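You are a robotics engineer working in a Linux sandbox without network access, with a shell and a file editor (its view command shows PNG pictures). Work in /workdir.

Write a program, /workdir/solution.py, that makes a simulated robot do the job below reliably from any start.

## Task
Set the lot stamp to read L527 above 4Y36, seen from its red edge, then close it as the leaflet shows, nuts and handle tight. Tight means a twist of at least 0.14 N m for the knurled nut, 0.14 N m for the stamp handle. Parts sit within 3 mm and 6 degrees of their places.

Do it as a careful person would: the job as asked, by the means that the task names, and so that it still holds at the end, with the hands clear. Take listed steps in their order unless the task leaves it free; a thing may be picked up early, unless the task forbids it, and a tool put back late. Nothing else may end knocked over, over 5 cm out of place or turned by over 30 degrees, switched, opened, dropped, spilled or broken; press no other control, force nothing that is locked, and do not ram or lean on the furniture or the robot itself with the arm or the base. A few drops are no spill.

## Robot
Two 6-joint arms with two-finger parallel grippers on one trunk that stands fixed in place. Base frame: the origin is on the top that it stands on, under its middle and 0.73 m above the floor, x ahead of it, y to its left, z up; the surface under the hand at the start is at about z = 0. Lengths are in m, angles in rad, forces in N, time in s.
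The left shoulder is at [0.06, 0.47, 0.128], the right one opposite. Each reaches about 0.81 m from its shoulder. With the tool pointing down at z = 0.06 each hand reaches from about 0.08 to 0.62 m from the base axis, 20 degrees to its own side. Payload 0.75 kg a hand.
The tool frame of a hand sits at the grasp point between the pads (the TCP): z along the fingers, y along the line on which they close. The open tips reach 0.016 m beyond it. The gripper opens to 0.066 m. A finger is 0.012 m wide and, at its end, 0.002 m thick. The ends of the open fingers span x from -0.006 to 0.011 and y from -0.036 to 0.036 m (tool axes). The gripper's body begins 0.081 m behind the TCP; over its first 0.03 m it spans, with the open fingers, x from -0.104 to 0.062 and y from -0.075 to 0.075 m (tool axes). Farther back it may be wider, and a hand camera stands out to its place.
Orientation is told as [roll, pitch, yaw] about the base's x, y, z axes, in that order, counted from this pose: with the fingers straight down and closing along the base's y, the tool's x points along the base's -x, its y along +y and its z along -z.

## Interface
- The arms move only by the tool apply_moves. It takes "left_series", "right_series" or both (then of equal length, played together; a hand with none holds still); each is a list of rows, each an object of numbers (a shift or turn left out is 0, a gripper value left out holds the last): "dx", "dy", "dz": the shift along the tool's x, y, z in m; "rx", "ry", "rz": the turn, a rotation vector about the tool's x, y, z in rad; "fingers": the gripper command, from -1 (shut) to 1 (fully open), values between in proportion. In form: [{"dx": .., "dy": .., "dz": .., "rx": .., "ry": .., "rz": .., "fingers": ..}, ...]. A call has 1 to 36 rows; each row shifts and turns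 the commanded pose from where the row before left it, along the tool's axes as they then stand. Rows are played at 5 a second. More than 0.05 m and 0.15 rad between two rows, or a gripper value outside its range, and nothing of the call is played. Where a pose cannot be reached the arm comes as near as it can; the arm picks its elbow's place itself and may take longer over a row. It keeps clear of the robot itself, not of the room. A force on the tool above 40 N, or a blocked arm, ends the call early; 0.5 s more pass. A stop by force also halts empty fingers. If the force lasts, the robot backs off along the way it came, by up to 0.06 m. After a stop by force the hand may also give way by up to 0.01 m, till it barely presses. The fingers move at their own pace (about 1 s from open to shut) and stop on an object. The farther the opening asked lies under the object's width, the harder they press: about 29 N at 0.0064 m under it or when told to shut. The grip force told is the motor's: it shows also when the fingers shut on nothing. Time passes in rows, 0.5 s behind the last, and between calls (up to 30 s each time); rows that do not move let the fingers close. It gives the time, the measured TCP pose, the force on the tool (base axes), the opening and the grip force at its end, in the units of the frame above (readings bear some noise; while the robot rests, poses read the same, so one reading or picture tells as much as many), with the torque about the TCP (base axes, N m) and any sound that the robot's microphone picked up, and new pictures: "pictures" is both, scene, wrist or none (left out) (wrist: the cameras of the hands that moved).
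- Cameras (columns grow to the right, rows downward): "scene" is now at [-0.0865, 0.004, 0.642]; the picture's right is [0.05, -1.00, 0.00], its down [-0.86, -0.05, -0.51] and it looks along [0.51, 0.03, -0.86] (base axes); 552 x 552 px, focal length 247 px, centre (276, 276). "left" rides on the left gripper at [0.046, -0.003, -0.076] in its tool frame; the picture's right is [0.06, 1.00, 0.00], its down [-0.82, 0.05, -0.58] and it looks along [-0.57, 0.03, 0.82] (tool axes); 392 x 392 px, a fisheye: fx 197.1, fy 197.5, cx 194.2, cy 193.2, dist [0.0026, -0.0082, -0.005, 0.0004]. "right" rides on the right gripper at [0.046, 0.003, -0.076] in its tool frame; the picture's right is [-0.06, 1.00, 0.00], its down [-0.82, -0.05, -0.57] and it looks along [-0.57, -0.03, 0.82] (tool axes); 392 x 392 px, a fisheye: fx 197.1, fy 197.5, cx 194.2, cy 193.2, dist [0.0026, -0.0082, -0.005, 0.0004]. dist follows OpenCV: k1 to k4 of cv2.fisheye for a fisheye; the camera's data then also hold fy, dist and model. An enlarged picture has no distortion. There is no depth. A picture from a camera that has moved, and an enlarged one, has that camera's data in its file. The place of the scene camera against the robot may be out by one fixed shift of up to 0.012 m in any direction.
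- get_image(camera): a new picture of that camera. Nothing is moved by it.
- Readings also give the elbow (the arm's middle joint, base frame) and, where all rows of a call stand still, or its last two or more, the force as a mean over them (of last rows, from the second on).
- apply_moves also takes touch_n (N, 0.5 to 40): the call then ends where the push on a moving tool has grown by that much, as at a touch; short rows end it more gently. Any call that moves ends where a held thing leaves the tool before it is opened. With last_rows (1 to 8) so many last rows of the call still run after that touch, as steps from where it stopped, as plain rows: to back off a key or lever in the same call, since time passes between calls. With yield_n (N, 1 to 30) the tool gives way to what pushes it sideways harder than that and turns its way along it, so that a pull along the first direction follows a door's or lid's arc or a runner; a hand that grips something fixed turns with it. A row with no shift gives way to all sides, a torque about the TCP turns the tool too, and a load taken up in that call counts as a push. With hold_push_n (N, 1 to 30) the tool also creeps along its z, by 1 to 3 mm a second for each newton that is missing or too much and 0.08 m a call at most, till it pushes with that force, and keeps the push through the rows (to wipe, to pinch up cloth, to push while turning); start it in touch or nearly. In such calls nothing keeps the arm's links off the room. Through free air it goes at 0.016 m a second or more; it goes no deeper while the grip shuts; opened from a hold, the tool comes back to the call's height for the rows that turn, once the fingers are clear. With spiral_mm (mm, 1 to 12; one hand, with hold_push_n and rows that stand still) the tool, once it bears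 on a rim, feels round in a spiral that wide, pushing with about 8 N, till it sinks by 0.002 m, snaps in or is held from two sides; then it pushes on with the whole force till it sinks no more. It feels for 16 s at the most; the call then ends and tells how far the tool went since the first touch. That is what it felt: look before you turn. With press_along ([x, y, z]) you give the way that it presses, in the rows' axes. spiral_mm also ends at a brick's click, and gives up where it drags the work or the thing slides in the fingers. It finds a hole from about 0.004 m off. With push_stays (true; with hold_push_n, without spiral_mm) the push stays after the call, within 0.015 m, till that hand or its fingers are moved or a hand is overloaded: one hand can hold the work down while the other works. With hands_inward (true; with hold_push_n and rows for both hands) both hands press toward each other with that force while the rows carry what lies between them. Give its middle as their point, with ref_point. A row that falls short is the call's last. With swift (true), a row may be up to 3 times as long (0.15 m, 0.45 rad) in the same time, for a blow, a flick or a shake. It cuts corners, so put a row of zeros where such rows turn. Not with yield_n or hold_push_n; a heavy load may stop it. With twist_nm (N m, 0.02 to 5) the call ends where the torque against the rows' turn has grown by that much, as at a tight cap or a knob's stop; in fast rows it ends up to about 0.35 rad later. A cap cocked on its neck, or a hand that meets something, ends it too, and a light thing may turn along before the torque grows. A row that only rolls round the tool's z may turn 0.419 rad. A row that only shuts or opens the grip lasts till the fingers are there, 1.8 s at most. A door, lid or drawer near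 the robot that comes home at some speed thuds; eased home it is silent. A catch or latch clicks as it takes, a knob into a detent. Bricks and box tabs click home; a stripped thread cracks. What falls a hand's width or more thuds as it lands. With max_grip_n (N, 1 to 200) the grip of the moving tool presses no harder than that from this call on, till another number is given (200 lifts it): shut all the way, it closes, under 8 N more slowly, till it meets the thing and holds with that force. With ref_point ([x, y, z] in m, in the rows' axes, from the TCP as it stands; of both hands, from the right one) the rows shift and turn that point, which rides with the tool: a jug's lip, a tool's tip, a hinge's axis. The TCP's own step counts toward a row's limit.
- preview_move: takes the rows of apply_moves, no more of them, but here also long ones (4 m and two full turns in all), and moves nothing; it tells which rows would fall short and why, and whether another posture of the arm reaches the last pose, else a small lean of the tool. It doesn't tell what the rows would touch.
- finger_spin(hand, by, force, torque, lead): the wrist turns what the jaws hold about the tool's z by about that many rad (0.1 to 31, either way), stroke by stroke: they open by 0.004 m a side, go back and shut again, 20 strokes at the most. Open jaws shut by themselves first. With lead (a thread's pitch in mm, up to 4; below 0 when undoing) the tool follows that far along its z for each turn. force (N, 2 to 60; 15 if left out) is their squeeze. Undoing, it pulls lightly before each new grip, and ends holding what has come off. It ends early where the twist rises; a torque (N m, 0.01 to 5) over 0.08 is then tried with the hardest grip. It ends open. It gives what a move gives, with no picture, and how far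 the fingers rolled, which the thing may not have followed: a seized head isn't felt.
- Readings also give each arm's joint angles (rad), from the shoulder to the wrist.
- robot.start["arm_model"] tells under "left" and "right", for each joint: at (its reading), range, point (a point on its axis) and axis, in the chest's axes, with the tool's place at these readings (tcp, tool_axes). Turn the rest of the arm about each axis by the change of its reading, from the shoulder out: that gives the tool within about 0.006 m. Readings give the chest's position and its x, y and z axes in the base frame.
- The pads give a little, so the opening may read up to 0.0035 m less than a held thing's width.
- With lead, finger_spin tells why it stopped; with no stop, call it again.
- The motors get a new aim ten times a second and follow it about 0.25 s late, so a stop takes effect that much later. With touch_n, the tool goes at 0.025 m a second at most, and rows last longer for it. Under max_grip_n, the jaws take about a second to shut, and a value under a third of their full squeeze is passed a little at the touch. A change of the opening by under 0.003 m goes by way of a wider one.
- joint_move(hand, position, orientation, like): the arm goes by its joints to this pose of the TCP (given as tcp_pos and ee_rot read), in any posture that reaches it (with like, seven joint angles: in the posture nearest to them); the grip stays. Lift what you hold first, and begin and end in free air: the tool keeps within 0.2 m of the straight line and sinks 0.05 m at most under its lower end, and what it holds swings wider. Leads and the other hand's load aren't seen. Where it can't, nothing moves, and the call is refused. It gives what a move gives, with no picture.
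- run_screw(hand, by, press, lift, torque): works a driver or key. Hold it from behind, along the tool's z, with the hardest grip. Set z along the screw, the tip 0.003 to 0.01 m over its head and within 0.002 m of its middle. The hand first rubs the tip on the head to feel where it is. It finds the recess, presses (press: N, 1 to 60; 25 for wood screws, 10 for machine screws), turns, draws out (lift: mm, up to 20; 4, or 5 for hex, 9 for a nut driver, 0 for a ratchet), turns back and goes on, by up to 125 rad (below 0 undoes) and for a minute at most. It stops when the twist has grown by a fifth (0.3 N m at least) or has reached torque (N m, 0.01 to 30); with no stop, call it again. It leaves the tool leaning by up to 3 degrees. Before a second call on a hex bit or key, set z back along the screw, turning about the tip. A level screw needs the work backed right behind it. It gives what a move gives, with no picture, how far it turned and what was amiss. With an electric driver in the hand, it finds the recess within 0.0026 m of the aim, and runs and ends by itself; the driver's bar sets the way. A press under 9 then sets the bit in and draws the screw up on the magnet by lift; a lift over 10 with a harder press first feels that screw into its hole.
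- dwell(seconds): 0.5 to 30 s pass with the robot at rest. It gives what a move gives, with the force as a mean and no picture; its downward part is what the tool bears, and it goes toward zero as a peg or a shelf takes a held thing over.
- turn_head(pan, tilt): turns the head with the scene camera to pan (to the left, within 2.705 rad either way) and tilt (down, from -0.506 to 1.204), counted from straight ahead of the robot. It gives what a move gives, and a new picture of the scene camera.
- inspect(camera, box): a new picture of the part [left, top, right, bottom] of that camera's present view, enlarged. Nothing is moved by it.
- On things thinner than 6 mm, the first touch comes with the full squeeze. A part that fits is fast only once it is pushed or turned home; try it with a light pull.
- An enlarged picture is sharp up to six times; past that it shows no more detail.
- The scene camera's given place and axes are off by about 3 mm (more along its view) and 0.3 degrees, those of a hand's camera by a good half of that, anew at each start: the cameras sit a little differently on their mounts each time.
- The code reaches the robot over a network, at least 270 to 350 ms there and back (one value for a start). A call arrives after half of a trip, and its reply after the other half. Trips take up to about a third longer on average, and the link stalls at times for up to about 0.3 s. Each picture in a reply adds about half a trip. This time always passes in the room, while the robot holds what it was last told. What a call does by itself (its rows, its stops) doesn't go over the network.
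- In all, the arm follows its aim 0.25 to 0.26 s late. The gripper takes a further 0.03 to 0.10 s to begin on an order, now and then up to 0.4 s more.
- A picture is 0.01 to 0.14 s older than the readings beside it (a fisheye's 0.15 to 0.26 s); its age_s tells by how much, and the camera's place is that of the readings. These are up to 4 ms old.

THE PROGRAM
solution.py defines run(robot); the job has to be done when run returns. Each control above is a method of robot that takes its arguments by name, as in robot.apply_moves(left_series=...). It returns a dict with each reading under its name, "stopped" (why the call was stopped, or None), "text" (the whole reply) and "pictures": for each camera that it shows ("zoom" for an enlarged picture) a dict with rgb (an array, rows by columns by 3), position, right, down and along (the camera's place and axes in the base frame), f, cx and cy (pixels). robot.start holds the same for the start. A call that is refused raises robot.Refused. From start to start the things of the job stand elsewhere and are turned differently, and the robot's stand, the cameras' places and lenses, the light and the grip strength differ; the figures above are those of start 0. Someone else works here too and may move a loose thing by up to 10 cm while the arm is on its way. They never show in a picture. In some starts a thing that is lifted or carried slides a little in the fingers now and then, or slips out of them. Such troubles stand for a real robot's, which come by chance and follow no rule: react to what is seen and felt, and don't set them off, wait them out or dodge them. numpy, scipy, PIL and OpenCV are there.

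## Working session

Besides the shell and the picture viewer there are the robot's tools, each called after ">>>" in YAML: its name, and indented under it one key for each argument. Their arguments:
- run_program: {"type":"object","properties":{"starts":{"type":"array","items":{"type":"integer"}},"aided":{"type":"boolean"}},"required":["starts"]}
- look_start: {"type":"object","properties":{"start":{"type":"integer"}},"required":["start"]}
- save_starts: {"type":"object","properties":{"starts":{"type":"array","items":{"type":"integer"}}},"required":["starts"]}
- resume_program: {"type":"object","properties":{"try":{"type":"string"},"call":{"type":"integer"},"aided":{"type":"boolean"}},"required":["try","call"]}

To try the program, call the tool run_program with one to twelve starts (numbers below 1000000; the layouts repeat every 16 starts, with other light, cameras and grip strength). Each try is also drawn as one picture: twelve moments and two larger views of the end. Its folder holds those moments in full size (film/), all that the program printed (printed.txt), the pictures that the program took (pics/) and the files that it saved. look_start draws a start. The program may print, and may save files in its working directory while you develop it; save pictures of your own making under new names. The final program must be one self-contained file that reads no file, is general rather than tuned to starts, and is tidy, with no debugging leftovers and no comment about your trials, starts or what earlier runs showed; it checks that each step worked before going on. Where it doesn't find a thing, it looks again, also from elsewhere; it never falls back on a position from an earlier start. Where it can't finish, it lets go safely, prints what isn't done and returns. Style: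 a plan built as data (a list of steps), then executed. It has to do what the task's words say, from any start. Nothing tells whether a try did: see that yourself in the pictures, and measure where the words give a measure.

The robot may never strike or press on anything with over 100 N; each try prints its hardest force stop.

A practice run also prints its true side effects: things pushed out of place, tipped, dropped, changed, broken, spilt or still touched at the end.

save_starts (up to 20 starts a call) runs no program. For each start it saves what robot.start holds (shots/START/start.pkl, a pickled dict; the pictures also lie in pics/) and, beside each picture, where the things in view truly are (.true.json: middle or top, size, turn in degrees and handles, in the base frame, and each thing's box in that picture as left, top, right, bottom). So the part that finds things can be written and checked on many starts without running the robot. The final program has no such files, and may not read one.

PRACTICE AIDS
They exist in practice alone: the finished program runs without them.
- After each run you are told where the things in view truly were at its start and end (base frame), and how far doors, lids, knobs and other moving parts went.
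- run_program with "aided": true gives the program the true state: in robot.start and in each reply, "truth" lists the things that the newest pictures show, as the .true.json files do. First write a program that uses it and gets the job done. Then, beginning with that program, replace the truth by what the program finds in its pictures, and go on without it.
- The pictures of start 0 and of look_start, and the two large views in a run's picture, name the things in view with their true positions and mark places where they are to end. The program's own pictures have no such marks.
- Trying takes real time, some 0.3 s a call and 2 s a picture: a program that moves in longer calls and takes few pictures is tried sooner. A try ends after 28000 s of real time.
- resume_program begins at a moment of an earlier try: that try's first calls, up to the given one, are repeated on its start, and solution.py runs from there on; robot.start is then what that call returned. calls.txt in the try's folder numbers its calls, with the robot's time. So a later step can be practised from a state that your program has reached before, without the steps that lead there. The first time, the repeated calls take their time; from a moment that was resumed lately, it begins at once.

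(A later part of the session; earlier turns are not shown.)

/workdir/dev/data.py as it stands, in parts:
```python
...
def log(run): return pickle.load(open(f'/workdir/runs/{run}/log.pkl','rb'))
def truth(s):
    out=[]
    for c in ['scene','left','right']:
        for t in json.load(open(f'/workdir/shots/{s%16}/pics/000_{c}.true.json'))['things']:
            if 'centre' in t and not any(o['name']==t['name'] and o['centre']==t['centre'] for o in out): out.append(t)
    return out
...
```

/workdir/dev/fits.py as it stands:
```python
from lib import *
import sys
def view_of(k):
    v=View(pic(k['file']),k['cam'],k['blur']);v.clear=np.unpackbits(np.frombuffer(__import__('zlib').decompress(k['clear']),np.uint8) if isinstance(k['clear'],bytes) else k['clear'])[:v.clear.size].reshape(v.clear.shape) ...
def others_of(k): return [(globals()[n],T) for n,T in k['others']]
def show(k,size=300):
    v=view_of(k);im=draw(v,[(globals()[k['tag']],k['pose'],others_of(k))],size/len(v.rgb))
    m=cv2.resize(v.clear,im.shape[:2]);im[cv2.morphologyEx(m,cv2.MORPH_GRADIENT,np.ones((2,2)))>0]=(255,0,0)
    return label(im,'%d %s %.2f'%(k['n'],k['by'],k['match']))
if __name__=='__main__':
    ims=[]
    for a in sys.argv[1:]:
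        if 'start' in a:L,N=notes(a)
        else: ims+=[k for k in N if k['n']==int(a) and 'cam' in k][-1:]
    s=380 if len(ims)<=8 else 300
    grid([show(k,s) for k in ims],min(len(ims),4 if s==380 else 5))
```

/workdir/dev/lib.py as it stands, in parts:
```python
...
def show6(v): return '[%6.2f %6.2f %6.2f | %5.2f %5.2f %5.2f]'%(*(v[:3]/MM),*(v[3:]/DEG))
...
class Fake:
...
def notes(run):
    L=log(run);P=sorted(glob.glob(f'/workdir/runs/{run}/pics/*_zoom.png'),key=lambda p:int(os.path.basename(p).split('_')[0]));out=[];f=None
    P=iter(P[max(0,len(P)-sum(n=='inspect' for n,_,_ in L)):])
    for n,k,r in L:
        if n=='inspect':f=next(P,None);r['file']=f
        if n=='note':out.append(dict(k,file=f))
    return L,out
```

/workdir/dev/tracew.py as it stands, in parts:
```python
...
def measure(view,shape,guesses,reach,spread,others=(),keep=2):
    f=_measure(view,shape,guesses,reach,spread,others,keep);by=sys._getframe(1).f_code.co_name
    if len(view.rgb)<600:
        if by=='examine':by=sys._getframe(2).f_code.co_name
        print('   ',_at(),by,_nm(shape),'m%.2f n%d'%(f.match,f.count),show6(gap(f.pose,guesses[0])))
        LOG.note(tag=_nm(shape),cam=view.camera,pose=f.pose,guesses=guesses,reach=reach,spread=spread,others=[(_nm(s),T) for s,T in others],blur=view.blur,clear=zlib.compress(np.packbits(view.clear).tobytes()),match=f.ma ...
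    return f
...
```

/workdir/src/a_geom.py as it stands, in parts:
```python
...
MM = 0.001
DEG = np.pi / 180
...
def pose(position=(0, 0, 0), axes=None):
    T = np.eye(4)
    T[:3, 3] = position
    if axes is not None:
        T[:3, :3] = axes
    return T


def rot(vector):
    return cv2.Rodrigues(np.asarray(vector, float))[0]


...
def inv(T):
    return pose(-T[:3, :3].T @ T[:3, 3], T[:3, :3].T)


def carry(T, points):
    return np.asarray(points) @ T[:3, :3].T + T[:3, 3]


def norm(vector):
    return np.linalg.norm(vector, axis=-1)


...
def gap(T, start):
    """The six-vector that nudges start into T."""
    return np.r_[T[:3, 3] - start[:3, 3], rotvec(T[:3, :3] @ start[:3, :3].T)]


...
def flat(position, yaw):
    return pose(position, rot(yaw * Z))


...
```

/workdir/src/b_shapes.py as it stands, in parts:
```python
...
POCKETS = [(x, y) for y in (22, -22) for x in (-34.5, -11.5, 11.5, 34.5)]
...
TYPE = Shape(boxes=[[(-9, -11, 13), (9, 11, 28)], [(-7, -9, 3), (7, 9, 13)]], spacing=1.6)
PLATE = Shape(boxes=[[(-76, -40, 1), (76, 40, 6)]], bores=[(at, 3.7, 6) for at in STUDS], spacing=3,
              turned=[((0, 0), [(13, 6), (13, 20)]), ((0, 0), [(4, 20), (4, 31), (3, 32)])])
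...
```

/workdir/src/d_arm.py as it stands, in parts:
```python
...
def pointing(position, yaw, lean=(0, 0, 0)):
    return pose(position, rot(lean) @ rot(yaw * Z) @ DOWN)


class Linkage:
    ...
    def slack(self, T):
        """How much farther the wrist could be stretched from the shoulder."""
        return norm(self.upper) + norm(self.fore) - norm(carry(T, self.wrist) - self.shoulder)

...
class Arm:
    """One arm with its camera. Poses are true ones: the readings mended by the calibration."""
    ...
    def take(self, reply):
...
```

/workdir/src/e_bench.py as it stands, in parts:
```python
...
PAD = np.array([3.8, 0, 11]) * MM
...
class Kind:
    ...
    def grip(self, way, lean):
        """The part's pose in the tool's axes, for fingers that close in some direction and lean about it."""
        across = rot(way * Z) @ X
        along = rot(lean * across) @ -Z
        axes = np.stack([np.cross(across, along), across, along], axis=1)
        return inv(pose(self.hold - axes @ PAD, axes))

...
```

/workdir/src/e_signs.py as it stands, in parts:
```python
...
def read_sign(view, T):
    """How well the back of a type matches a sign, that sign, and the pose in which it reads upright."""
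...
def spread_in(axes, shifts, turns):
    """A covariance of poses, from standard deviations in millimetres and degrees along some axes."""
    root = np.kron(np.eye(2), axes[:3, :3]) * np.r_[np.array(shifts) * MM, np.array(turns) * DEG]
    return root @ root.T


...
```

```bash
cd /workdir/dev; cat > t31.py <<'E'
from lib import *
import sys
L=log(sys.argv[1]);h=sys.argv[2];A=Arm(Fake(L),h)
print(norm(A.links.upper),norm(A.links.fore))
for n,k,r in L:
    if n=='apply_moves' and h+'_series' in k and int(sys.argv[3])<=r['n']<=int(sys.argv[4]):
        A.take(r);j=np.array(r[h+'_joint angles'])[A.links.JOINTS]
        print(r['n'],(A.reading[:3,3]/MM).round(1),'slack %.1f'%(A.links.slack(A.reading)/MM),(j*1e3).round(),((A.q-j)*1e3).round(),r[h+'_force'])
E
python3 t31.py 016_start50 left 400 426; python3 t31.py 016_start50 left 60 75
```

```text
0.30592806343975704 0.2999805827051599
400 [394.1 -53.6  52. ] slack 8.0 [ 958. 1016.  518.  141. 1433. -742.] [-1. -2.  3.  1. -1. -0.] [-9.9, 14.7, -2.4]
401 [394.9 -54.8  41.5] slack 8.8 [ 955. 1026.  534.  154. 1408. -744.] [-1. -2.  3. -1. -2.  0.] [2.0, -1.9, 6.8]
402 [393.8 -56.8  51.4] slack 7.8 [ 962. 1016.  518.  140. 1421. -744.] [-1.  2. -1.  1.  1. -1.] [10.0, -14.7, -0.7]
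403 [392.9 -56.6  42.2] slack 7.1 [ 960. 1038.  508.  147. 1426. -738.] [ 0.  3. -6.  1.  4.  0.] [-4.8, 6.9, 0.4]
404 [394.6 -56.   43.1] slack 6.5 [ 960. 1044.  490.  140. 1438. -733.] [-0.  1. -0. -1. -1.  0.] [0.0, 1.2, -0.9]
405 [395.  -54.1  41. ] slack 6.9 [ 960. 1042.  501.  134. 1435. -733.] [-1.  2. -4. -1.  3. -0.] [8.3, -12.4, 1.3]
406 [395.2 -54.1  41.1] slack 6.9 [ 960. 1044.  497.  133. 1436. -733.] [-1. -0.  0. -0.  1. -0.] [-3.4, 5.5, -1.8]
407 [396.2 -54.4  41.6] slack 6.8 [ 958. 1042.  499.  134. 1431. -733.] [-0.  2. -2.  0.  3. -2.] [1.8, -3.8, 2.4]
408 [396.3 -54.5  41.8] slack 6.7 [ 956. 1044.  496.  140. 1435. -742.] [ 0.  1. -3. -1.  1. -2.] [-6.9, 8.8, -2.6]
409 [395.7 -53.6  42.1] slack 6.6 [ 955. 1044.  494.  141. 1442. -738.] [ 0.  2. -3.  1.  1. -2.] [-6.9, 9.4, -1.6]
410 [396.9 -55.3  43.5] slack 6.7 [ 955. 1044.  490.  143. 1433. -740.] [ 0. -1.  3. -1. -1.  0.] [0.9, 0.2, -0.9]
411 [396.4 -55.7  43.8] slack 6.8 [ 953. 1042.  494.  155. 1431. -749.] [-1.  0.  1.  1.  0. -1.] [6.0, -9.1, 0.8]
412 [396.5 -55.2  41.7] slack 6.2 [ 949. 1051.  483.  161. 1440. -750.] [ 1.  1. -1. -1.  1.  0.] [-8.4, 10.3, 4.7]
413 [397.8 -53.2  43.2] slack 5.9 [ 946. 1052.  475.  162. 1452. -749.] [ 0.  0.  1. -1. -1.  1.] [-6.0, 7.2, -0.3]
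414 [397.4 -51.5  41.9] slack 9.2 [ 949. 1021.  541.  150. 1410. -745.] [-0. -1.  3.  0. -2. -1.] [11.3, -13.9, -1.2]
415 [395.6 -54.6  45. ] slack 8.1 [ 956. 1023.  527.  143. 1415. -744.] [ 0.  2. -5.  1.  3.  0.] [-8.9, 13.5, -1.1]
416 [397.  -56.6  51.1] slack 7.1 [ 956. 1028.  497.  143. 1428. -749.] [ 0. -1.  4. -0. -3. -0.] [-5.6, 5.7, -0.6]
417 [397.2 -56.8  53.3] slack 6.3 [ 956. 1030.  485.  141. 1438. -740.] [ 0.  2. -1.  2. -0. -1.] [-7.1, 10.4, -2.8]
418 [399.  -58.9  60.2] slack 4.7 [ 956. 1037.  452.  141. 1450. -737.] [ 0.  4. -7. -1.  5.  1.] [4.2, -6.2, 2.8]
419 [401.  -62.3  71.6] slack 2.4 [ 956. 1058.  375.  141. 1485. -733.] [ 1.  0. -0.  0.  2. -2.] [0.4, -0.8, 2.1]
420 [402.5 -64.5  82.7] slack 1.1 [ 956. 1087.  283.  140. 1531. -724.] [  1. -16.  32.  -0. -17.  -2.] [-1.0, 1.9, 1.9]
421 [402.9 -64.7  88.5] slack 0.4 [ 956. 1087.  264.  140. 1545. -723.] [ 1. -4.  8. -1. -6. -2.] [-2.2, 2.1, 0.8]
422 [404.2 -66.7 102. ] slack -0.2 [ 956. 1080.  236.  138. 1552. -721.] [  1.  20. -40.   1.  19.   2.] [-2.3, 3.7, 0.8]
423 [403.9 -66.3  99.7] slack -0.0 [ 956. 1091.  222.  140. 1559. -721.] [  1.  13. -26.  -2.  13.   3.] [-0.9, 0.1, -0.8]
424 [405.1 -65.6  39.2] slack 0.2 [ 956. 1166.  267.  134. 1504. -721.] [ -0.   7. -16.   1.   9.   2.] [5.0, -5.3, 7.4]
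425 [406.4 -68.   41.5] slack 0.2 [ 956. 1162.  269.  136. 1492. -717.] [  0.  14. -29.   0.  15.  -0.] [-1.2, 0.2, 3.0]
426 [393.5 -57.3  42.2] slack 7.8 [ 960. 1033.  517.  147. 1415. -744.] [ 0.  0.  0. -1. -1. -0.] [-1.0, 1.1, -3.8]
0.30592806343975704 0.2999805827051599
60 [428.3  97.8 101.5] slack 48.3 [ 799.  663.  997.  -21. 1515.  -72.] [-1. -1.  2.  2. -2. -1.] [9.5, -10.2, -0.2]
62 [423.7 104.8  64.7] slack 67.9 [ 799.  648. 1150.  -30. 1372. 1065.] [-0. -2.  1. -0. -2. -0.] [2.2, -1.1, 3.8]
64 [424.1 103.6  52.3] slack 68.9 [ 798.  665. 1159.  -26. 1347. 1065.] [ 1.  1.  0. -1.  0.  1.] [1.3, -2.2, 4.3]
66 [426.  103.2  52. ] slack 68.8 [ 794.  667. 1157.  -19. 1340. 1042.] [-0. -0.  1.  0. -0. -1.] [-6.3, 5.3, 0.6]
67 [426.1 102.3  30.3] slack 72.5 [ 796.  693. 1187.  -24. 1286. 1049.] [ 1.  1. -2. -0.  1. -0.] [2.0, -0.9, 2.8]
68 [424.9 102.6  29.2] slack 73.5 [ 796.  693. 1190.  -21. 1285. 1054.] [ 0. -1.  1.  1. -2.  0.] [6.2, -6.9, -1.8]
69 [425.1 103.8  29.4] slack 73.6 [ 796.  691. 1192.  -24. 1286. 1054.] [ 1.  0. -0. -3.  1.  2.] [7.7, -8.4, -2.5]
70 [423.6 104.4  29.7] slack 74.4 [ 796.  688. 1197.  -21. 1288. 1052.] [ 0. -0.  0. -0. -1.  1.] [9.4, -10.7, -0.4]
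71 [422.4 105.4  49.7] slack 71.4 [ 796.  661. 1176.  -17. 1337. 1051.] [-1. -0.  1. -1. -0. -1.] [-0.7, 0.2, -4.7]
72 [395.    2.2  65.1] slack 7.6 [ 958.  988.  513.  -30. 1677. -726.] [ 1. -0. -1.  1.  0. -1.] [-10.1, 13.6, -1.3]
75 [395.1   1.7  65.1] slack 7.5 [ 960.  990.  510.  -30. 1677. -726.] [-0. -1.  1.  0. -1.  0.] [-8.3, 11.6, -0.7]
```

```bash
cd /workdir/dev; cat > t32.py <<'E'
from lib import *
L=log('016_start50');H=[Arm(Fake(L),h) for h in('left','right')]
for s in range(16):
    f=[t for t in truth(s) if 'frame' in t['name']]
    if not f: print(s,'none');continue
    f=f[0];T=flat(np.r_[f['centre'][:2],0],f['yaw']*DEG)
    out=[]
    for x,y,z in [(x,y,21) for x,y in POCKETS]+[(0,0,42),(-62,0,42),(62,0,42),(0,0,90)]:
        p=carry(T,np.array([x,y,z])*MM)
        out.append([A.links.slack(pointing(p,0)@pose(-PAD*[0,1,1]))/MM for A in H])
    out=np.array(out).round().astype(int)
    print(s,np.array(f['centre'][:2]),f['yaw'],'L',out[:,0],'R',out[:,1])
E
python3 t32.py; cat kin.py
```

```text
0 [ 0.3  -0.08] -46.0 L [ 41  19  -2 -24  24   4 -17 -38  -3  53 -60 -14] R [106 112 118 122 146 153 159 164 131 112 142 116]
1 [ 0.17 -0.05] 52.0 L [ 60  75  90 104  28  42  56  70  62  21  98  49] R [177 157 137 116 195 174 153 132 150 204  94 135]
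2 [ 0.37 -0.02] -92.0 L [ 33  15  -3 -22  58  40  21   1  14  63 -37   2] R [ 9 28 47 65 31 51 70 90 45 -7 95 32]
3 [0.43 0.1 ] -61.0 L [ 98  77  55  34 111  89  67  45  68 125   9  55] R [-113 -102  -92  -82  -76  -64  -53  -43  -81 -112  -55  -91]
4 [0.18 0.01] -29.0 L [158 142 126 110 126 111  96  80 114 154  71 100] R [ 68  75  80  85 109 116 122 127  94  75 105  80]
5 [ 0.16 -0.07] -28.0 L [88 74 60 44 53 40 26 12 46 81  6 33] R [148 155 160 164 189 196 201 206 173 154 183 156]
6 [ 0.36 -0.07] -91.0 L [ -6 -25 -45 -64  16  -3 -23 -44 -28  24 -81 -39] R [ 58  76  94 111  82 101 120 138  94  44 141  80]
7 [ 0.2  -0.01] -10.0 L [130 121 110  99  90  81  72  62  92 115  63  78] R [ 96  95  92  89 139 138 135 131 110 113 100  96]
8 [ 0.17 -0.03] -63.0 L [123 101  79  57 112  90  68  47  80 138  22  67] R [ 99 116 132 148 126 143 161 178 133  86 176 118]
9 [0.22 0.12] -128.0 L [203 194 185 174 242 232 222 210 203 226 171 185] R [-37 -16   5  26 -53 -33 -12   8 -17 -74  38 -29]
10 [0.2  0.04] -27.0 L [179 164 148 131 147 133 117 102 136 175  92 121] R [42 48 52 56 84 90 94 98 67 51 76 54]
11 [0.19 0.15] 161.0 L [206 220 234 247 236 252 267 281 237 196 271 218] R [ -7 -10 -13 -16 -51 -53 -56 -59 -36 -31 -47 -47]
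12 [0.23 0.02] -154.0 L [ 95  94  92  89 138 137 135 131 110 111 100  95] R [ 65  82  99 115  36  52  68  83  71  27 112  58]
13 [0.16 0.03] 99.0 L [108 130 153 175 105 128 150 172 136  76 195 121] R [128 107  85  64 112  92  71  50  84 140  27  71]
14 [0.24 0.03] 180.0 L [ 84  93 101 108 123 132 141 149 112  86 131  98] R [73 82 90 97 33 42 49 56 62 38 79 49]
15 [ 0.17 -0.11] -173.0 L [-20 -17 -16 -16  23  26  27  28   1  -6   2 -11] R [222 232 242 250 184 194 202 210 212 184 231 194]
import sys,time
import lib,sv
from sv import *
SRC={**{int(r.split('start')[1])%16:r for r in RUNS},**{s:f'005_start{s}' for s in (1,3,5,13)}}
try: SRC.update(json.load(open('/workdir/dev/more.json')))
except Exception: pass
class Kin:
    class Refused(Exception):pass
    def __init__(s):
        s.start=log('015_start32')[0][2];s.r=dict(s.start,stopped=None);s.t=0;s.n=0;s.p=0
        s.A={n:Arm(s,n) for n in('left','right')}
    def put(s,n):
        A=s.A[n];T=A.links.forward(A.q);s.r=dict(s.r);s.r[n+'_tcp_pos']=T[:3,3];s.r[n+'_ee_rot']=Rotation.from_matrix(T[:3,:3]@DOWN).as_euler('xyz');s.r[n+'_gripper_width']=A.opening;return s.r
    def joint_move(s,hand,position,orientation):
        A=s.A[hand];A.command=A.links.forward(A.q);return s.put(hand)
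    def apply_moves(s,left_series=None,right_series=None,twist_nm=None):
        n='left' if left_series else 'right';A=s.A[n];s.n+=1;s.t+=.9;s.r['stopped']=None;f=sys._getframe(1);thing=None
        while f:
            if f.f_code.co_name in('pick','regrip','stroke'):thing=f.f_locals['thing'];span=f.f_locals.get('span',thing.kind.width[0]);break
            f=f.f_back
        q0=A.q
        for row in left_series or right_series:
            v=np.array([row.get(a,0) for a in ("dx", "dy", "dz", "rx", "ry", "rz")]);s.t+=.2
            if v.any():
                A.command=A.command@nudged(np.eye(4),v);q=A.links.inverse(A.command);r=A.reach_at(q)
                if norm(gap(A.links.forward(q),A.command))>1e-3 or (q<A.links.limits[:,0]).any() or (q>A.links.limits[:,1]).any():print('      LIMIT',q)
                A.q=np.clip(A.q,q-A.friction.lead(np.ones(6),r),q-A.friction.lead(-np.ones(6),r))
            if 'fingers' in row:A.opening=(row['fingers']+1)*.033 if row['fingers']>-1 else span-.0014
            if twist_nm and thing.thread_left-abs(A.q[5]-q0[5])*thing.kind.pitch<0:s.r['stopped']='torque grew';A.command=A.links.forward(A.q);break
        s.r[n+'_wrist_torque']=[0,0,.3 if thing and f.f_code.co_name=='stroke' and thing.thread_left<-.00005 else 0]
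        return s.put(n)
def test(k,verbose):
    r=SRC.get(k) or SRC[str(k)]
    if r.startswith('005'):old(r)
    R=Kin();G=vars(lib);real={n:G[n] for n in('measure','refine','recognise','read_sign')};out=[]
    G['overhead']=lambda robot:top(r)
    class V:
        def __init__(s,h):s.camera=h.tool@h.mount;R.p+=1
        def project(s,p):return p
    Hand.look=lambda h,p:V(h);Hand.find_fingers=lambda h:True
    J=Job(R)
    def rec(view,kind,p,*a):
        t=min(J.bench.things,key=lambda t:norm(t.middle-p));sg=t.sign
        if kind is TYPES and sg is None and tilt_of(t.pose)<.3:sg=[c for c in 'L5274Y36' if c not in [x.sign for x in J.bench.things]][-1]
        return Thing(kind,t.pose,sg),.9
    fl=Router.first_leg
    def first_leg(s,goals):
        t=time.time();g=fl(s,goals);ln=lambda T:round(180-tilt_of(T@inv(g.grip))/DEG)
        out.append('%s:%s%s%s%s%s'%(s.thing.sign or s.kind.name[:3],g.hand.name[0].upper(),'' if g.fitting else '>(%.2f %.2f)'%tuple(g.target[:2,3]),'/%d,%d'%(ln(s.thing.pose),ln(g.target)) if ln(s.thing.pose)+ln(g.target)>8 else '',' s%d'%(g.side_room/MM) if g.side_room<.007 else '',' %.0fs'%(time.time()-t) if time.time()-t>2 else ''));return g
    Router.first_leg=first_leg
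    def cal(h,sightings,prior,spread):h.ns=len(sightings);return prior,0
    Hand.calibrate=cal
    t0=time.time()
    try:
        for i,(title,action,*a) in enumerate(PLAN):
            action(J,*a)
            if verbose:print(title,round(R.t),R.n,R.p,round(time.time()-t0))
            if i==1:
                G['measure']=lambda v,s,g,*a,**k:Fit(g[0],None,.8,300);G['refine']=lambda v,s,T,*a,**k:Fit(T,None,.8,300);G['recognise']=rec
                G['read_sign']=lambda v,T:(.9,min(J.bench.things,key=lambda t:norm(t.pose[:3,3]-T[:3,3])).sign,T)
            if action is Job.run_down:out.append('%s%.1f'%(J.out.name[0],np.ptp(J.out.rolls(J.fitted[a[0]]))))
        for h in J.hands:h.park();h.park(PARKING[1]);h.park()
    except Setback as e:out.append('FAIL %s: %s'%(title,e))
    print(k,'views',[getattr(h,'ns',0) for h in J.hands],'t%d calls %d pics %d cpu %d'%(R.t,R.n,R.p,time.time()-t0),' | '.join(out),flush=True)
    G.update(real);Router.first_leg=fl
    return J
if __name__=='__main__':
    for a in sys.argv[1:]:test(int(a),len(sys.argv)==2)
```

```bash
cd /workdir/dev; sed -n '/set the 6/,/proofread/p' ../runs/016_start48/out.txt | grep -v -E " aim |push_home" | cut -c1-150; python3 fits.py 016_start48 336 337 361 362 100 016_start50 265 784 807
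```

```text
== [321 t600] set the 6 cpu 49
    [324 t614] recognise TYPE m0.80 n102 [7.45 -4.14 0.20 | -0.16 -0.68 74.70]
   [324 t614] scout left type 6 [291. 159.  24.] y75 t1 true six type [288. 160.  22.] y75 t0
   [324 t614] first_leg type 6 [291. 159.  24.] y75 t1 left c3.2 side 8 lean 15,15 FIT
    [326 t620] pick TYPE m0.92 n82 [0.58 0.52 0.54 | 0.07 -0.07 0.26]
    [328 t622] pick TYPE m0.64 n82 [-0.30 0.03 -0.10 | -0.30 0.11 -0.53]
   [334 t632] pick o20.9 F[ 0.5  0.1 -5.1] M-0.07[0.99 0.09 -0.53 | -0.27 -0.10 0.05]
    [336 t639] examine_held TYPE m0.74 n54 [-8.13 8.07 -0.78 | 12.71 12.12 0.52]
    [337 t639] examine_stamp FRAME m0.71 n334 [3.09 -5.16 1.66 | -0.11 -0.00 0.01]
    [361 t671] examine_held TYPE m0.89 n25 [2.30 -3.19 0.60 | -6.18 -5.26 -0.10]
    [362 t671] examine_stamp FRAME m0.79 n242 [0.13 -0.26 1.73 | -0.08 0.07 0.07]
    [389 t706] examine_held TYPE m0.86 n40 [5.20 -5.46 2.99 | -12.05 -11.40 0.06]
    [390 t706] examine_stamp FRAME m0.83 n250 [-0.07 -0.03 1.72 | -0.09 0.03 -0.05]
    [416 t741] examine_held TYPE m0.92 n26 [0.69 0.36 -0.32 | -0.45 -0.11 -0.13]
    [417 t741] examine_stamp FRAME m0.81 n243 [-0.03 0.09 1.52 | -0.10 0.07 0.04]
    [450 t785] examine_held TYPE m0.87 n40 [5.11 -5.38 2.98 | -11.80 -11.15 0.03]
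    [451 t785] examine_stamp FRAME m0.80 n250 [0.01 -0.24 1.76 | -0.07 0.07 0.01]
    [469 t809] examine_held TYPE m0.94 n40 [-0.00 -0.04 -0.18 | -0.31 0.07 0.03]
    [473 t815] examine_stamp FRAME m0.80 n301 [0.20 0.32 1.85 | -0.10 -0.05 -0.08]
    [474 t815] sits TYPE m0.96 n56 [0.08 0.81 0.10 | 0.16 0.06 -0.03]
   [474 t815] sits True type 6 true six type [ 306. -116.   15.] y-46 t0
== [474 t815] proofread the types cpu 54
```

View /tmp/a.png

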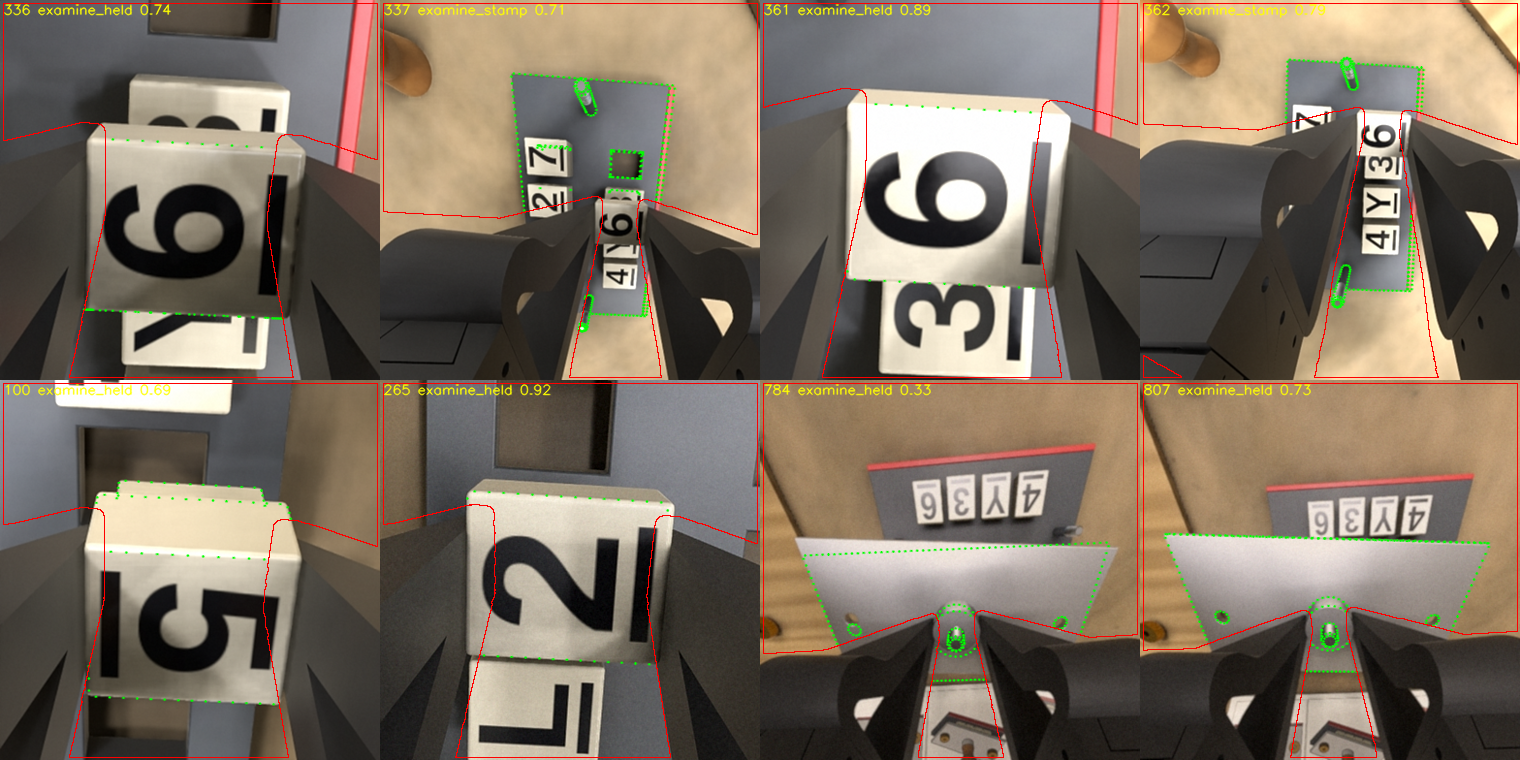

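```bash
cd /workdir/dev; cat > t33.py <<'E'
from fits import *
import sys,time
ims=[]
def held(view,shape,tool,grip,others=()):
    spread=spread_in(tool,(2,0.7,2),(1.5,4,2))
    spins=(0,-2,2,-4,4,-7,7) if shape is PLATE else (0,)
    fits=[]
    for lean in (0,-7,7,-15,15):
        guesses=[tool@pose(PAD,rot(lean*DEG*Y))@pose(-PAD)@grip@flat([0,0,0],s*DEG) for s in spins]
        fits.append(measure(view,shape,guesses,5*MM,spread,others))
    return fits
for run in sys.argv[1:]:
    L,N=notes(run);A=Arm(Fake(L),'left');mounts=[Arm(Fake(L),h).read_mount for h in('left','right')]
    local=None
    for k in N:
        if k.get('by')=='pick':local=None
        if k.get('by')!='examine_held':continue
        v=view_of(k);sh=globals()[k['tag']]
        if sh is not PLATE:v.clear[3:-3,3:-3]=1
        cam=[kw['camera'] for n,kw,r in L if r.get('n')==k['n']][0]
        first=local is None
        G=k['guesses'][0] if local is None else v.camera@local
        tool=v.camera@inv(mounts[cam=='right'])
        t=time.time();fits=held(v,sh,tool,inv(tool)@G);t=time.time()-t
        f=max(fits,key=lambda f:(f.match-.3)*f.count);local=inv(v.camera)@f.pose
        s=''
        if sh is TYPE:
            sc,sg,T=read_sign(v,f.pose);s='%.2f %s %s'%(sc,sg,(inv(f.pose)@T)[:2,3]/MM)
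        P=pose([0,0,21.5*MM])
        print(run[-2:],k['n'],'*' if first else ' ',k['tag'][:2],' '.join('%.2f/%d'%(g.match,g.count) for g in fits),show6(gap(inv(tool)@f.pose@P,inv(tool)@G@P)),s)
E
python3 t33.py 016_start48 016_start50 016_start51 016_start53 016_start56 | cut -c1-150
```

```text
48 73 * TY 0.69/99 0.74/99 0.57/101 0.26/82 0.36/103 [ -1.97   0.31   0.15 |  0.29 -0.90  0.29] 0.95 L [0.5 0. ]
48 81   TY 0.65/101 0.55/99 0.65/101 0.54/82 0.52/103 [ -0.10   0.01  -0.57 |  0.08  2.48  0.13] 0.95 L [-0.5 -0. ]
48 100 * TY 0.70/101 0.40/93 0.70/101 0.37/82 0.38/103 [ -2.45   0.36   0.19 | -0.39  1.72 -0.25] 0.94 5 [0. 0.]
48 119   TY 0.69/99 0.60/99 0.36/101 0.53/93 0.40/103 [ -0.88   0.17   1.51 |  0.45 -1.20  0.20] 0.90 5 [0. 0.]
48 138 * TY 0.65/103 0.60/103 0.65/103 0.28/99 0.26/103 [ -1.54   0.24   0.19 | -0.40  1.69  0.08] 0.92 2 [0. 0.]
48 153   TY 0.49/103 0.44/101 0.36/103 0.33/101 0.38/103 [ -0.39  -0.04   0.50 | -0.01 -0.64 -0.08] 0.91 2 [-0.5  0. ]
48 174 * TY 0.61/99 0.44/99 0.45/101 0.31/82 0.39/103 [  1.04  -0.13  -1.38 |  0.60  1.27 -0.12] 0.79 7 [0. 0.]
48 196   TY 0.44/99 0.56/99 0.52/101 0.33/93 0.40/103 [ -0.35   0.06   0.33 | -0.98 -4.47 -0.24] 0.83 7 [0. 0.]
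48 214 * TY 0.69/99 0.69/99 0.48/101 0.44/82 0.31/103 [ -0.03   0.35   0.62 |  0.22 -0.40 -0.35] 0.94 4 [0.5 0. ]
48 223   TY 0.58/99 0.61/99 0.61/99 0.38/82 0.41/101 [ -0.36  -0.07  -0.26 |  0.24 -2.86  0.12] 0.95 4 [0. 0.]
48 240 * TY 0.63/103 0.63/103 0.63/103 0.36/101 0.37/104 [ -1.91   0.22   0.49 | -0.36  1.56  0.25] 0.92 Y [0. 0.]
48 304 * TY 0.48/101 0.36/99 0.48/101 0.33/82 0.36/103 [ -0.23  -0.14   0.48 |  0.32  2.40 -0.32] 0.84 3 [0. 0.]
48 316   TY 0.48/101 0.51/99 0.43/101 0.41/99 0.42/103 [ -0.63   0.09   0.70 | -0.92 -5.38  0.13] 0.86 3 [0. 0.]
48 336 * TY 0.64/82 0.57/82 0.64/82 0.53/50 0.32/99 [ -4.17   0.44   1.90 | -0.11  3.35 -0.40] 0.91 6 [0.5 0. ]
48 361   TY 0.64/82 0.64/82 0.63/82 0.72/50 0.38/100 [  0.71  -0.04  -0.63 | -0.15 -3.69  0.07] 0.92 6 [-0.5  0. ]
48 389   TY 0.66/82 0.78/82 0.66/82 0.70/50 0.40/100 [ -0.50  -0.03  -0.76 |  0.27 -6.18  0.04] 0.90 6 [-0.5  0. ]
48 416   TY 0.84/82 0.74/50 0.57/82 0.43/82 0.49/93 [ -0.09  -0.02   0.16 |  0.02 -0.02 -0.00] 0.90 6 [0. 0.]
48 450   TY 0.77/82 0.70/50 0.66/82 0.40/82 0.65/82 [  0.16  -0.01  -0.23 |  0.23  0.04  0.14] 0.89 6 [-0.5 -0. ]
48 469   TY 0.79/82 0.66/50 0.76/82 0.67/82 0.64/82 [ -0.03   0.24  -0.03 | -0.02 -0.13 -0.00] 0.96 6 [0. 0.]
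48 505 * PL 0.72/238 0.72/238 0.72/238 0.48/183 0.72/238 [  0.12  -0.39  -0.20 |  0.04 -0.38 -0.13] 
48 516   PL 0.77/238 0.77/238 0.77/238 0.40/193 0.76/238 [  0.22   0.15  -0.19 |  0.28 -0.15 -0.05] 
50 73 * TY 0.51/101 0.44/99 0.35/101 0.25/82 0.34/103 [ -0.80  -0.77   0.75 | -0.41  1.87  0.55] 0.88 L [-0.5  0. ]
50 115 * TY 0.55/99 0.45/99 0.41/101 0.30/82 0.41/103 [  0.16  -0.74   0.16 | -0.32  0.33  0.99] 0.89 L [0. 0.]
50 134   TY 0.56/99 0.55/99 0.51/101 0.40/82 0.51/103 [  0.07   0.03  -0.29 |  0.09 -0.43 -0.45] 0.90 L [0. 0.]
50 156 * TY 0.57/103 0.56/103 0.32/103 0.39/93 0.31/103 [ -0.58  -0.74  -0.20 | -0.05  0.20  0.73] 0.90 5 [ 0.5 -0. ]
50 185   TY 0.58/103 0.58/103 0.55/103 0.33/99 0.33/103 [  0.07   0.01  -0.31 | -0.22 -0.15 -0.25] 0.91 5 [ 0.5 -0. ]
50 207   TY 0.45/101 0.37/101 0.41/103 0.46/99 0.34/103 [ -4.40   0.10   2.60 |  0.44 -17.86  0.07] 0.79 5 [-1.  0.]
50 265 * TY 0.75/82 0.80/82 0.53/82 0.70/52 0.41/99 [ -0.16  -0.48   0.55 |  0.21 -5.54  0.19] 0.96 2 [-0.5  0. ]
50 292   TY 0.77/82 0.60/50 0.69/82 0.61/82 0.53/93 [  0.18  -0.02  -0.43 |  0.05  0.03  0.04] 0.96 2 [-0.5  0. ]
50 329   TY 0.84/82 0.72/50 0.73/82 0.76/82 0.34/99 [ -0.14   0.04   0.36 | -0.08 -0.03 -0.11] 0.96 2 [-0.5  0. ]
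50 347 * TY 0.53/103 0.53/103 0.42/103 0.37/93 0.29/103 [  1.22  -0.72  -0.06 | -0.14  0.04  0.12] 0.94 7 [0.5 0. ]
50 363   TY 0.53/103 0.52/103 0.54/103 0.32/99 0.28/103 [ -0.41  -0.03   0.35 |  0.43  1.63  0.82] 0.93 7 [0. 0.]
50 398   TY 0.57/103 0.56/103 0.58/103 0.31/101 0.29/103 [  0.03  -0.01  -0.01 |  0.12  0.02  0.19] 0.92 7 [0. 0.]
50 440   TY 0.58/103 0.58/103 0.57/103 0.41/101 0.33/103 [  0.15   0.05   0.10 | -0.17 -1.02 -0.64] 0.93 7 [ 0.5 -0. ]
50 465   TY 0.37/103 0.44/101 0.27/103 0.41/97 0.26/103 [ -1.74   0.25   2.47 | -0.35 -3.43 -0.32] 0.91 7 [ 0.5 -0. ]
50 487 * TY 0.55/99 0.45/99 0.38/101 0.45/82 0.32/103 [  1.12  -0.76  -0.51 | -0.23 -0.19  0.90] 0.89 4 [0. 0.]
50 495   TY 0.56/99 0.53/99 0.52/101 0.43/82 0.33/103 [  0.06   0.05  -0.24 |  0.11 -0.40 -0.45] 0.90 4 [0. 0.]
50 514 * TY 0.54/98 0.57/98 0.46/98 0.56/98 0.37/98 [  0.76  -0.66   1.10 |  0.11 -2.51 -0.03] 0.95 Y [0.  0.5]
50 532 * TY 0.58/101 0.56/99 0.43/101 0.30/82 0.41/101 [ -0.33   0.28   0.85 | -0.03  1.66  0.08] 0.94 Y [0.5 0. ]
50 545   TY 0.58/101 0.48/99 0.46/101 0.45/93 0.44/103 [  0.17  -0.02  -0.15 |  0.10  1.13 -0.08] 0.95 Y [ 0.5 -0. ]
50 564 * TY 0.51/99 0.42/93 0.39/101 0.35/82 0.33/103 [ -0.34  -0.76   0.46 | -0.19  1.18  1.23] 0.86 3 [0. 0.]
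50 609 * TY 0.55/99 0.31/97 0.43/101 0.39/82 0.39/102 [  0.47   0.46  -1.13 |  0.57 -0.58 -0.40] 0.94 3 [0. 0.]
50 656 * TY 0.66/99 0.44/99 0.43/101 0.34/82 0.37/103 [ -0.19   0.17   0.18 | -0.09 -0.33 -0.24] 0.86 3 [ 0.5 -0. ]
50 667   TY 0.57/99 0.57/99 0.41/101 0.36/82 0.36/103 [ -1.35   0.01   1.35 |  0.69 -4.26  0.12] 0.81 3 [0.5 0. ]
50 690 * TY 0.52/103 0.53/103 0.38/103 0.36/101 0.32/103 [  1.54  -0.10  -0.66 |  0.35 -0.34 -0.04] 0.92 6 [ 0.5 -0.5]
50 718   TY 0.53/103 0.52/103 0.27/103 0.22/101 0.29/103 [ -0.21  -0.68   0.51 | -0.64  0.06  0.17] 0.93 6 [0.5 0. ]
50 746   TY 0.48/101 0.47/101 0.38/103 0.44/97 0.38/103 [ -0.46   0.01   0.59 |  0.75 -1.03  0.30] 0.93 6 [0.5 0. ]
50 784 * PL 0.76/238 0.76/238 0.31/237 0.51/186 0.30/237 [  0.11   0.31   4.44 | -0.16 -0.40  4.70] 
50 807   PL 0.73/239 0.73/239 0.73/239 0.70/185 0.72/239 [  0.09   0.06  -0.31 |  0.90 -0.16  0.03] 
50 818   PL 0.76/238 0.52/182 0.76/237 0.47/192 0.70/236 [ -0.08  -0.02  -0.08 | -0.37 -0.08  0.14] 
50 838 * PL 0.70/239 0.70/239 0.70/239 0.55/182 0.70/239 [ -0.29   0.34   0.05 | -0.02  0.45 -0.23] 
50 863   PL 0.72/238 0.72/238 0.72/238 0.57/182 0.72/238 [  0.22  -0.11  -0.25 | -0.16 -0.68 -0.02] 
50 906   PL 0.73/238 0.56/181 0.73/238 0.56/182 0.67/240 [ -0.05   0.01   0.03 |  0.15  0.17  0.02] 
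51 76 * TY 0.74/99 0.74/99 0.44/101 0.33/82 0.45/103 [ -0.10   0.52   0.93 | -0.55 -0.05 -0.43] 0.94 L [ 0.5 -0. ]
51 101   TY 0.61/99 0.56/99 0.58/101 0.42/82 0.53/103 [ -0.74   0.25   0.38 |  0.13 -3.32  0.06] 0.96 L [ 0.5 -0.5]
51 121 * TY 0.76/99 0.76/99 0.51/101 0.28/82 0.34/103 [ -0.68   0.51   0.71 | -0.16 -0.07  0.04] 0.95 5 [0.5 0. ]
51 129   TY 0.62/99 0.60/99 0.56/101 0.46/82 0.45/103 [ -0.85   0.21   1.54 |  0.04 -1.17  0.16] 0.91 5 [ 0.5 -0.5]
51 146 * TY 0.58/101 0.39/93 0.39/101 0.29/93 0.38/103 [ -0.16   0.76   2.79 |  0.84  1.49  0.30] 0.96 2 [-0.5  0. ]
51 162   TY 0.57/101 0.57/99 0.34/101 0.47/97 0.35/103 [  0.08  -0.12  -0.17 |  1.04 -0.24  0.54] 0.96 2 [-0.5  0. ]
51 184 * TY 0.52/99 0.49/99 0.41/101 0.33/82 0.25/102 [ -0.19   0.58   0.63 |  0.08  0.30 -0.04] 0.93 7 [-0.5 -0. ]
51 200   TY 0.56/99 0.55/99 0.54/101 0.49/82 0.45/103 [ -0.21   0.15  -0.32 | -0.54 -2.69 -0.15] 0.93 7 [-0.5  0. ]
51 218 * TY 0.39/101 0.37/101 0.36/103 0.64/99 0.38/103 [ -1.23   0.49   1.07 | -0.27 -14.59 -0.19] 0.93 7 [0. 0.]
51 234   TY 0.61/99 0.59/99 0.47/101 0.56/93 0.40/103 [  0.42  -0.01  -0.83 | -0.41 -3.21 -0.18] 0.96 7 [0. 0.]
51 256 * TY 0.70/99 0.70/99 0.57/101 0.44/93 0.31/101 [  0.45   0.51  -0.16 |  0.08 -0.41  0.75] 0.95 4 [ 0.5 -0. ]
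51 279   TY 0.52/99 0.62/99 0.60/101 0.49/82 0.45/103 [ -0.78   0.32   0.49 | -0.44 -3.12 -0.39] 0.96 4 [-0.  -0.5]
51 298 * TY 0.73/99 0.29/97 0.39/101 0.37/93 0.39/101 [  1.22   0.50   0.60 |  0.07 -0.27 -0.03] 0.95 Y [0.5 0. ]
51 307   TY 0.61/99 0.64/99 0.42/101 0.37/82 0.40/103 [ -0.68   0.30   0.27 |  0.23 -3.10 -0.13] 0.95 Y [ 0.5 -0.5]
51 327 * TY 0.73/99 0.73/99 0.47/101 0.63/82 0.42/103 [  1.23   0.51   0.57 | -0.06 -0.15  0.41] 0.96 3 [0.5 0. ]
51 337   TY 0.63/99 0.64/99 0.61/99 0.44/82 0.33/103 [ -1.43   0.12   1.36 |  1.52 -4.40  0.37] 0.94 3 [ 0.5 -0.5]
51 357 * TY 0.60/100 0.44/98 0.45/100 0.42/98 0.23/63 [  0.99   0.63   0.08 | -0.50  1.52 -1.03] 0.77 6 [ 0. -2.]
51 374 * TY 0.70/99 0.70/99 0.56/101 0.34/82 0.35/103 [ -0.64   0.47   0.44 | -0.12 -0.08 -0.29] 0.96 6 [ 0.5 -0. ]
51 397   TY 0.66/99 0.54/99 0.62/101 0.44/82 0.42/103 [ -0.04  -0.05  -0.14 | -0.23 -0.66  0.08] 0.96 6 [ 0.5 -0. ]
51 435 * PL 0.65/225 0.65/225 0.65/225 0.55/239 0.34/205 [  0.22  -0.43   0.00 |  0.04 -0.51 -0.07] 
51 456 * PL 0.73/239 0.73/239 0.73/239 0.53/186 0.72/240 [  0.60   0.64  -0.06 | -0.12 -0.79 -0.24] 
51 468   PL 0.80/240 0.80/240 0.79/238 0.50/185 0.80/240 [  0.03   0.05  -0.04 | -0.04  0.10  0.04] 
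53 72 * TY 0.65/101 0.32/97 0.65/101 0.33/82 0.40/103 [ -0.11   0.42   0.15 | -0.17  1.76 -0.09] 0.94 L [-0.5  0. ]
53 85   TY 0.63/101 0.53/99 0.49/101 0.42/97 0.48/103 [  0.27   0.02  -0.39 | -0.08  0.95  0.10] 0.95 L [-0.5 -0. ]
53 102 * TY 0.53/101 0.39/93 0.47/101 0.39/82 0.40/103 [ -2.38   0.47   0.50 |  0.21  1.11 -0.37] 0.90 5 [0. 0.]
53 109   TY 0.44/101 0.49/99 0.45/101 0.51/93 0.43/103 [  1.75   0.27  -1.20 |  0.97 -10.79  0.62] 0.93 5 [-2.   0.5]
53 127 * TY 0.62/99 0.72/99 0.67/101 0.36/82 0.36/103 [ -1.76   0.43   1.27 |  0.04  0.34 -0.13] 0.94 2 [0.5 0. ]
53 143   TY 0.54/99 0.57/97 0.50/101 0.47/93 0.28/103 [ -0.10  -0.17  -0.81 |  0.96 -7.39  0.85] 0.97 2 [0.5 0. ]
53 153   TY 0.30/97 0.50/97 0.68/101 0.33/50 0.68/101 [  0.04   0.12   0.34 | -0.89  8.36 -0.66] 0.96 2 [0. 0.]
56 71 * TY 0.70/99 0.39/97 0.52/101 0.51/82 0.44/103 [  0.59  -0.44   1.50 |  0.19  0.23  0.16] 0.95 L [ 0.5 -0. ]
56 78   TY 0.62/101 0.57/99 0.62/101 0.46/82 0.51/103 [ -0.08  -0.03  -0.52 | -0.21  2.49 -0.03] 0.95 L [-0.5  0. ]
56 98 * TY 0.71/99 0.71/99 0.51/101 0.34/82 0.45/103 [  0.38  -0.38   1.43 |  0.07  0.21  0.51] 0.94 5 [0.5 0. ]
56 113   TY 0.61/99 0.59/99 0.49/101 0.52/82 0.43/103 [  0.11  -0.06  -0.98 | -0.08 -1.51  0.10] 0.95 5 [0. 0.]
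```

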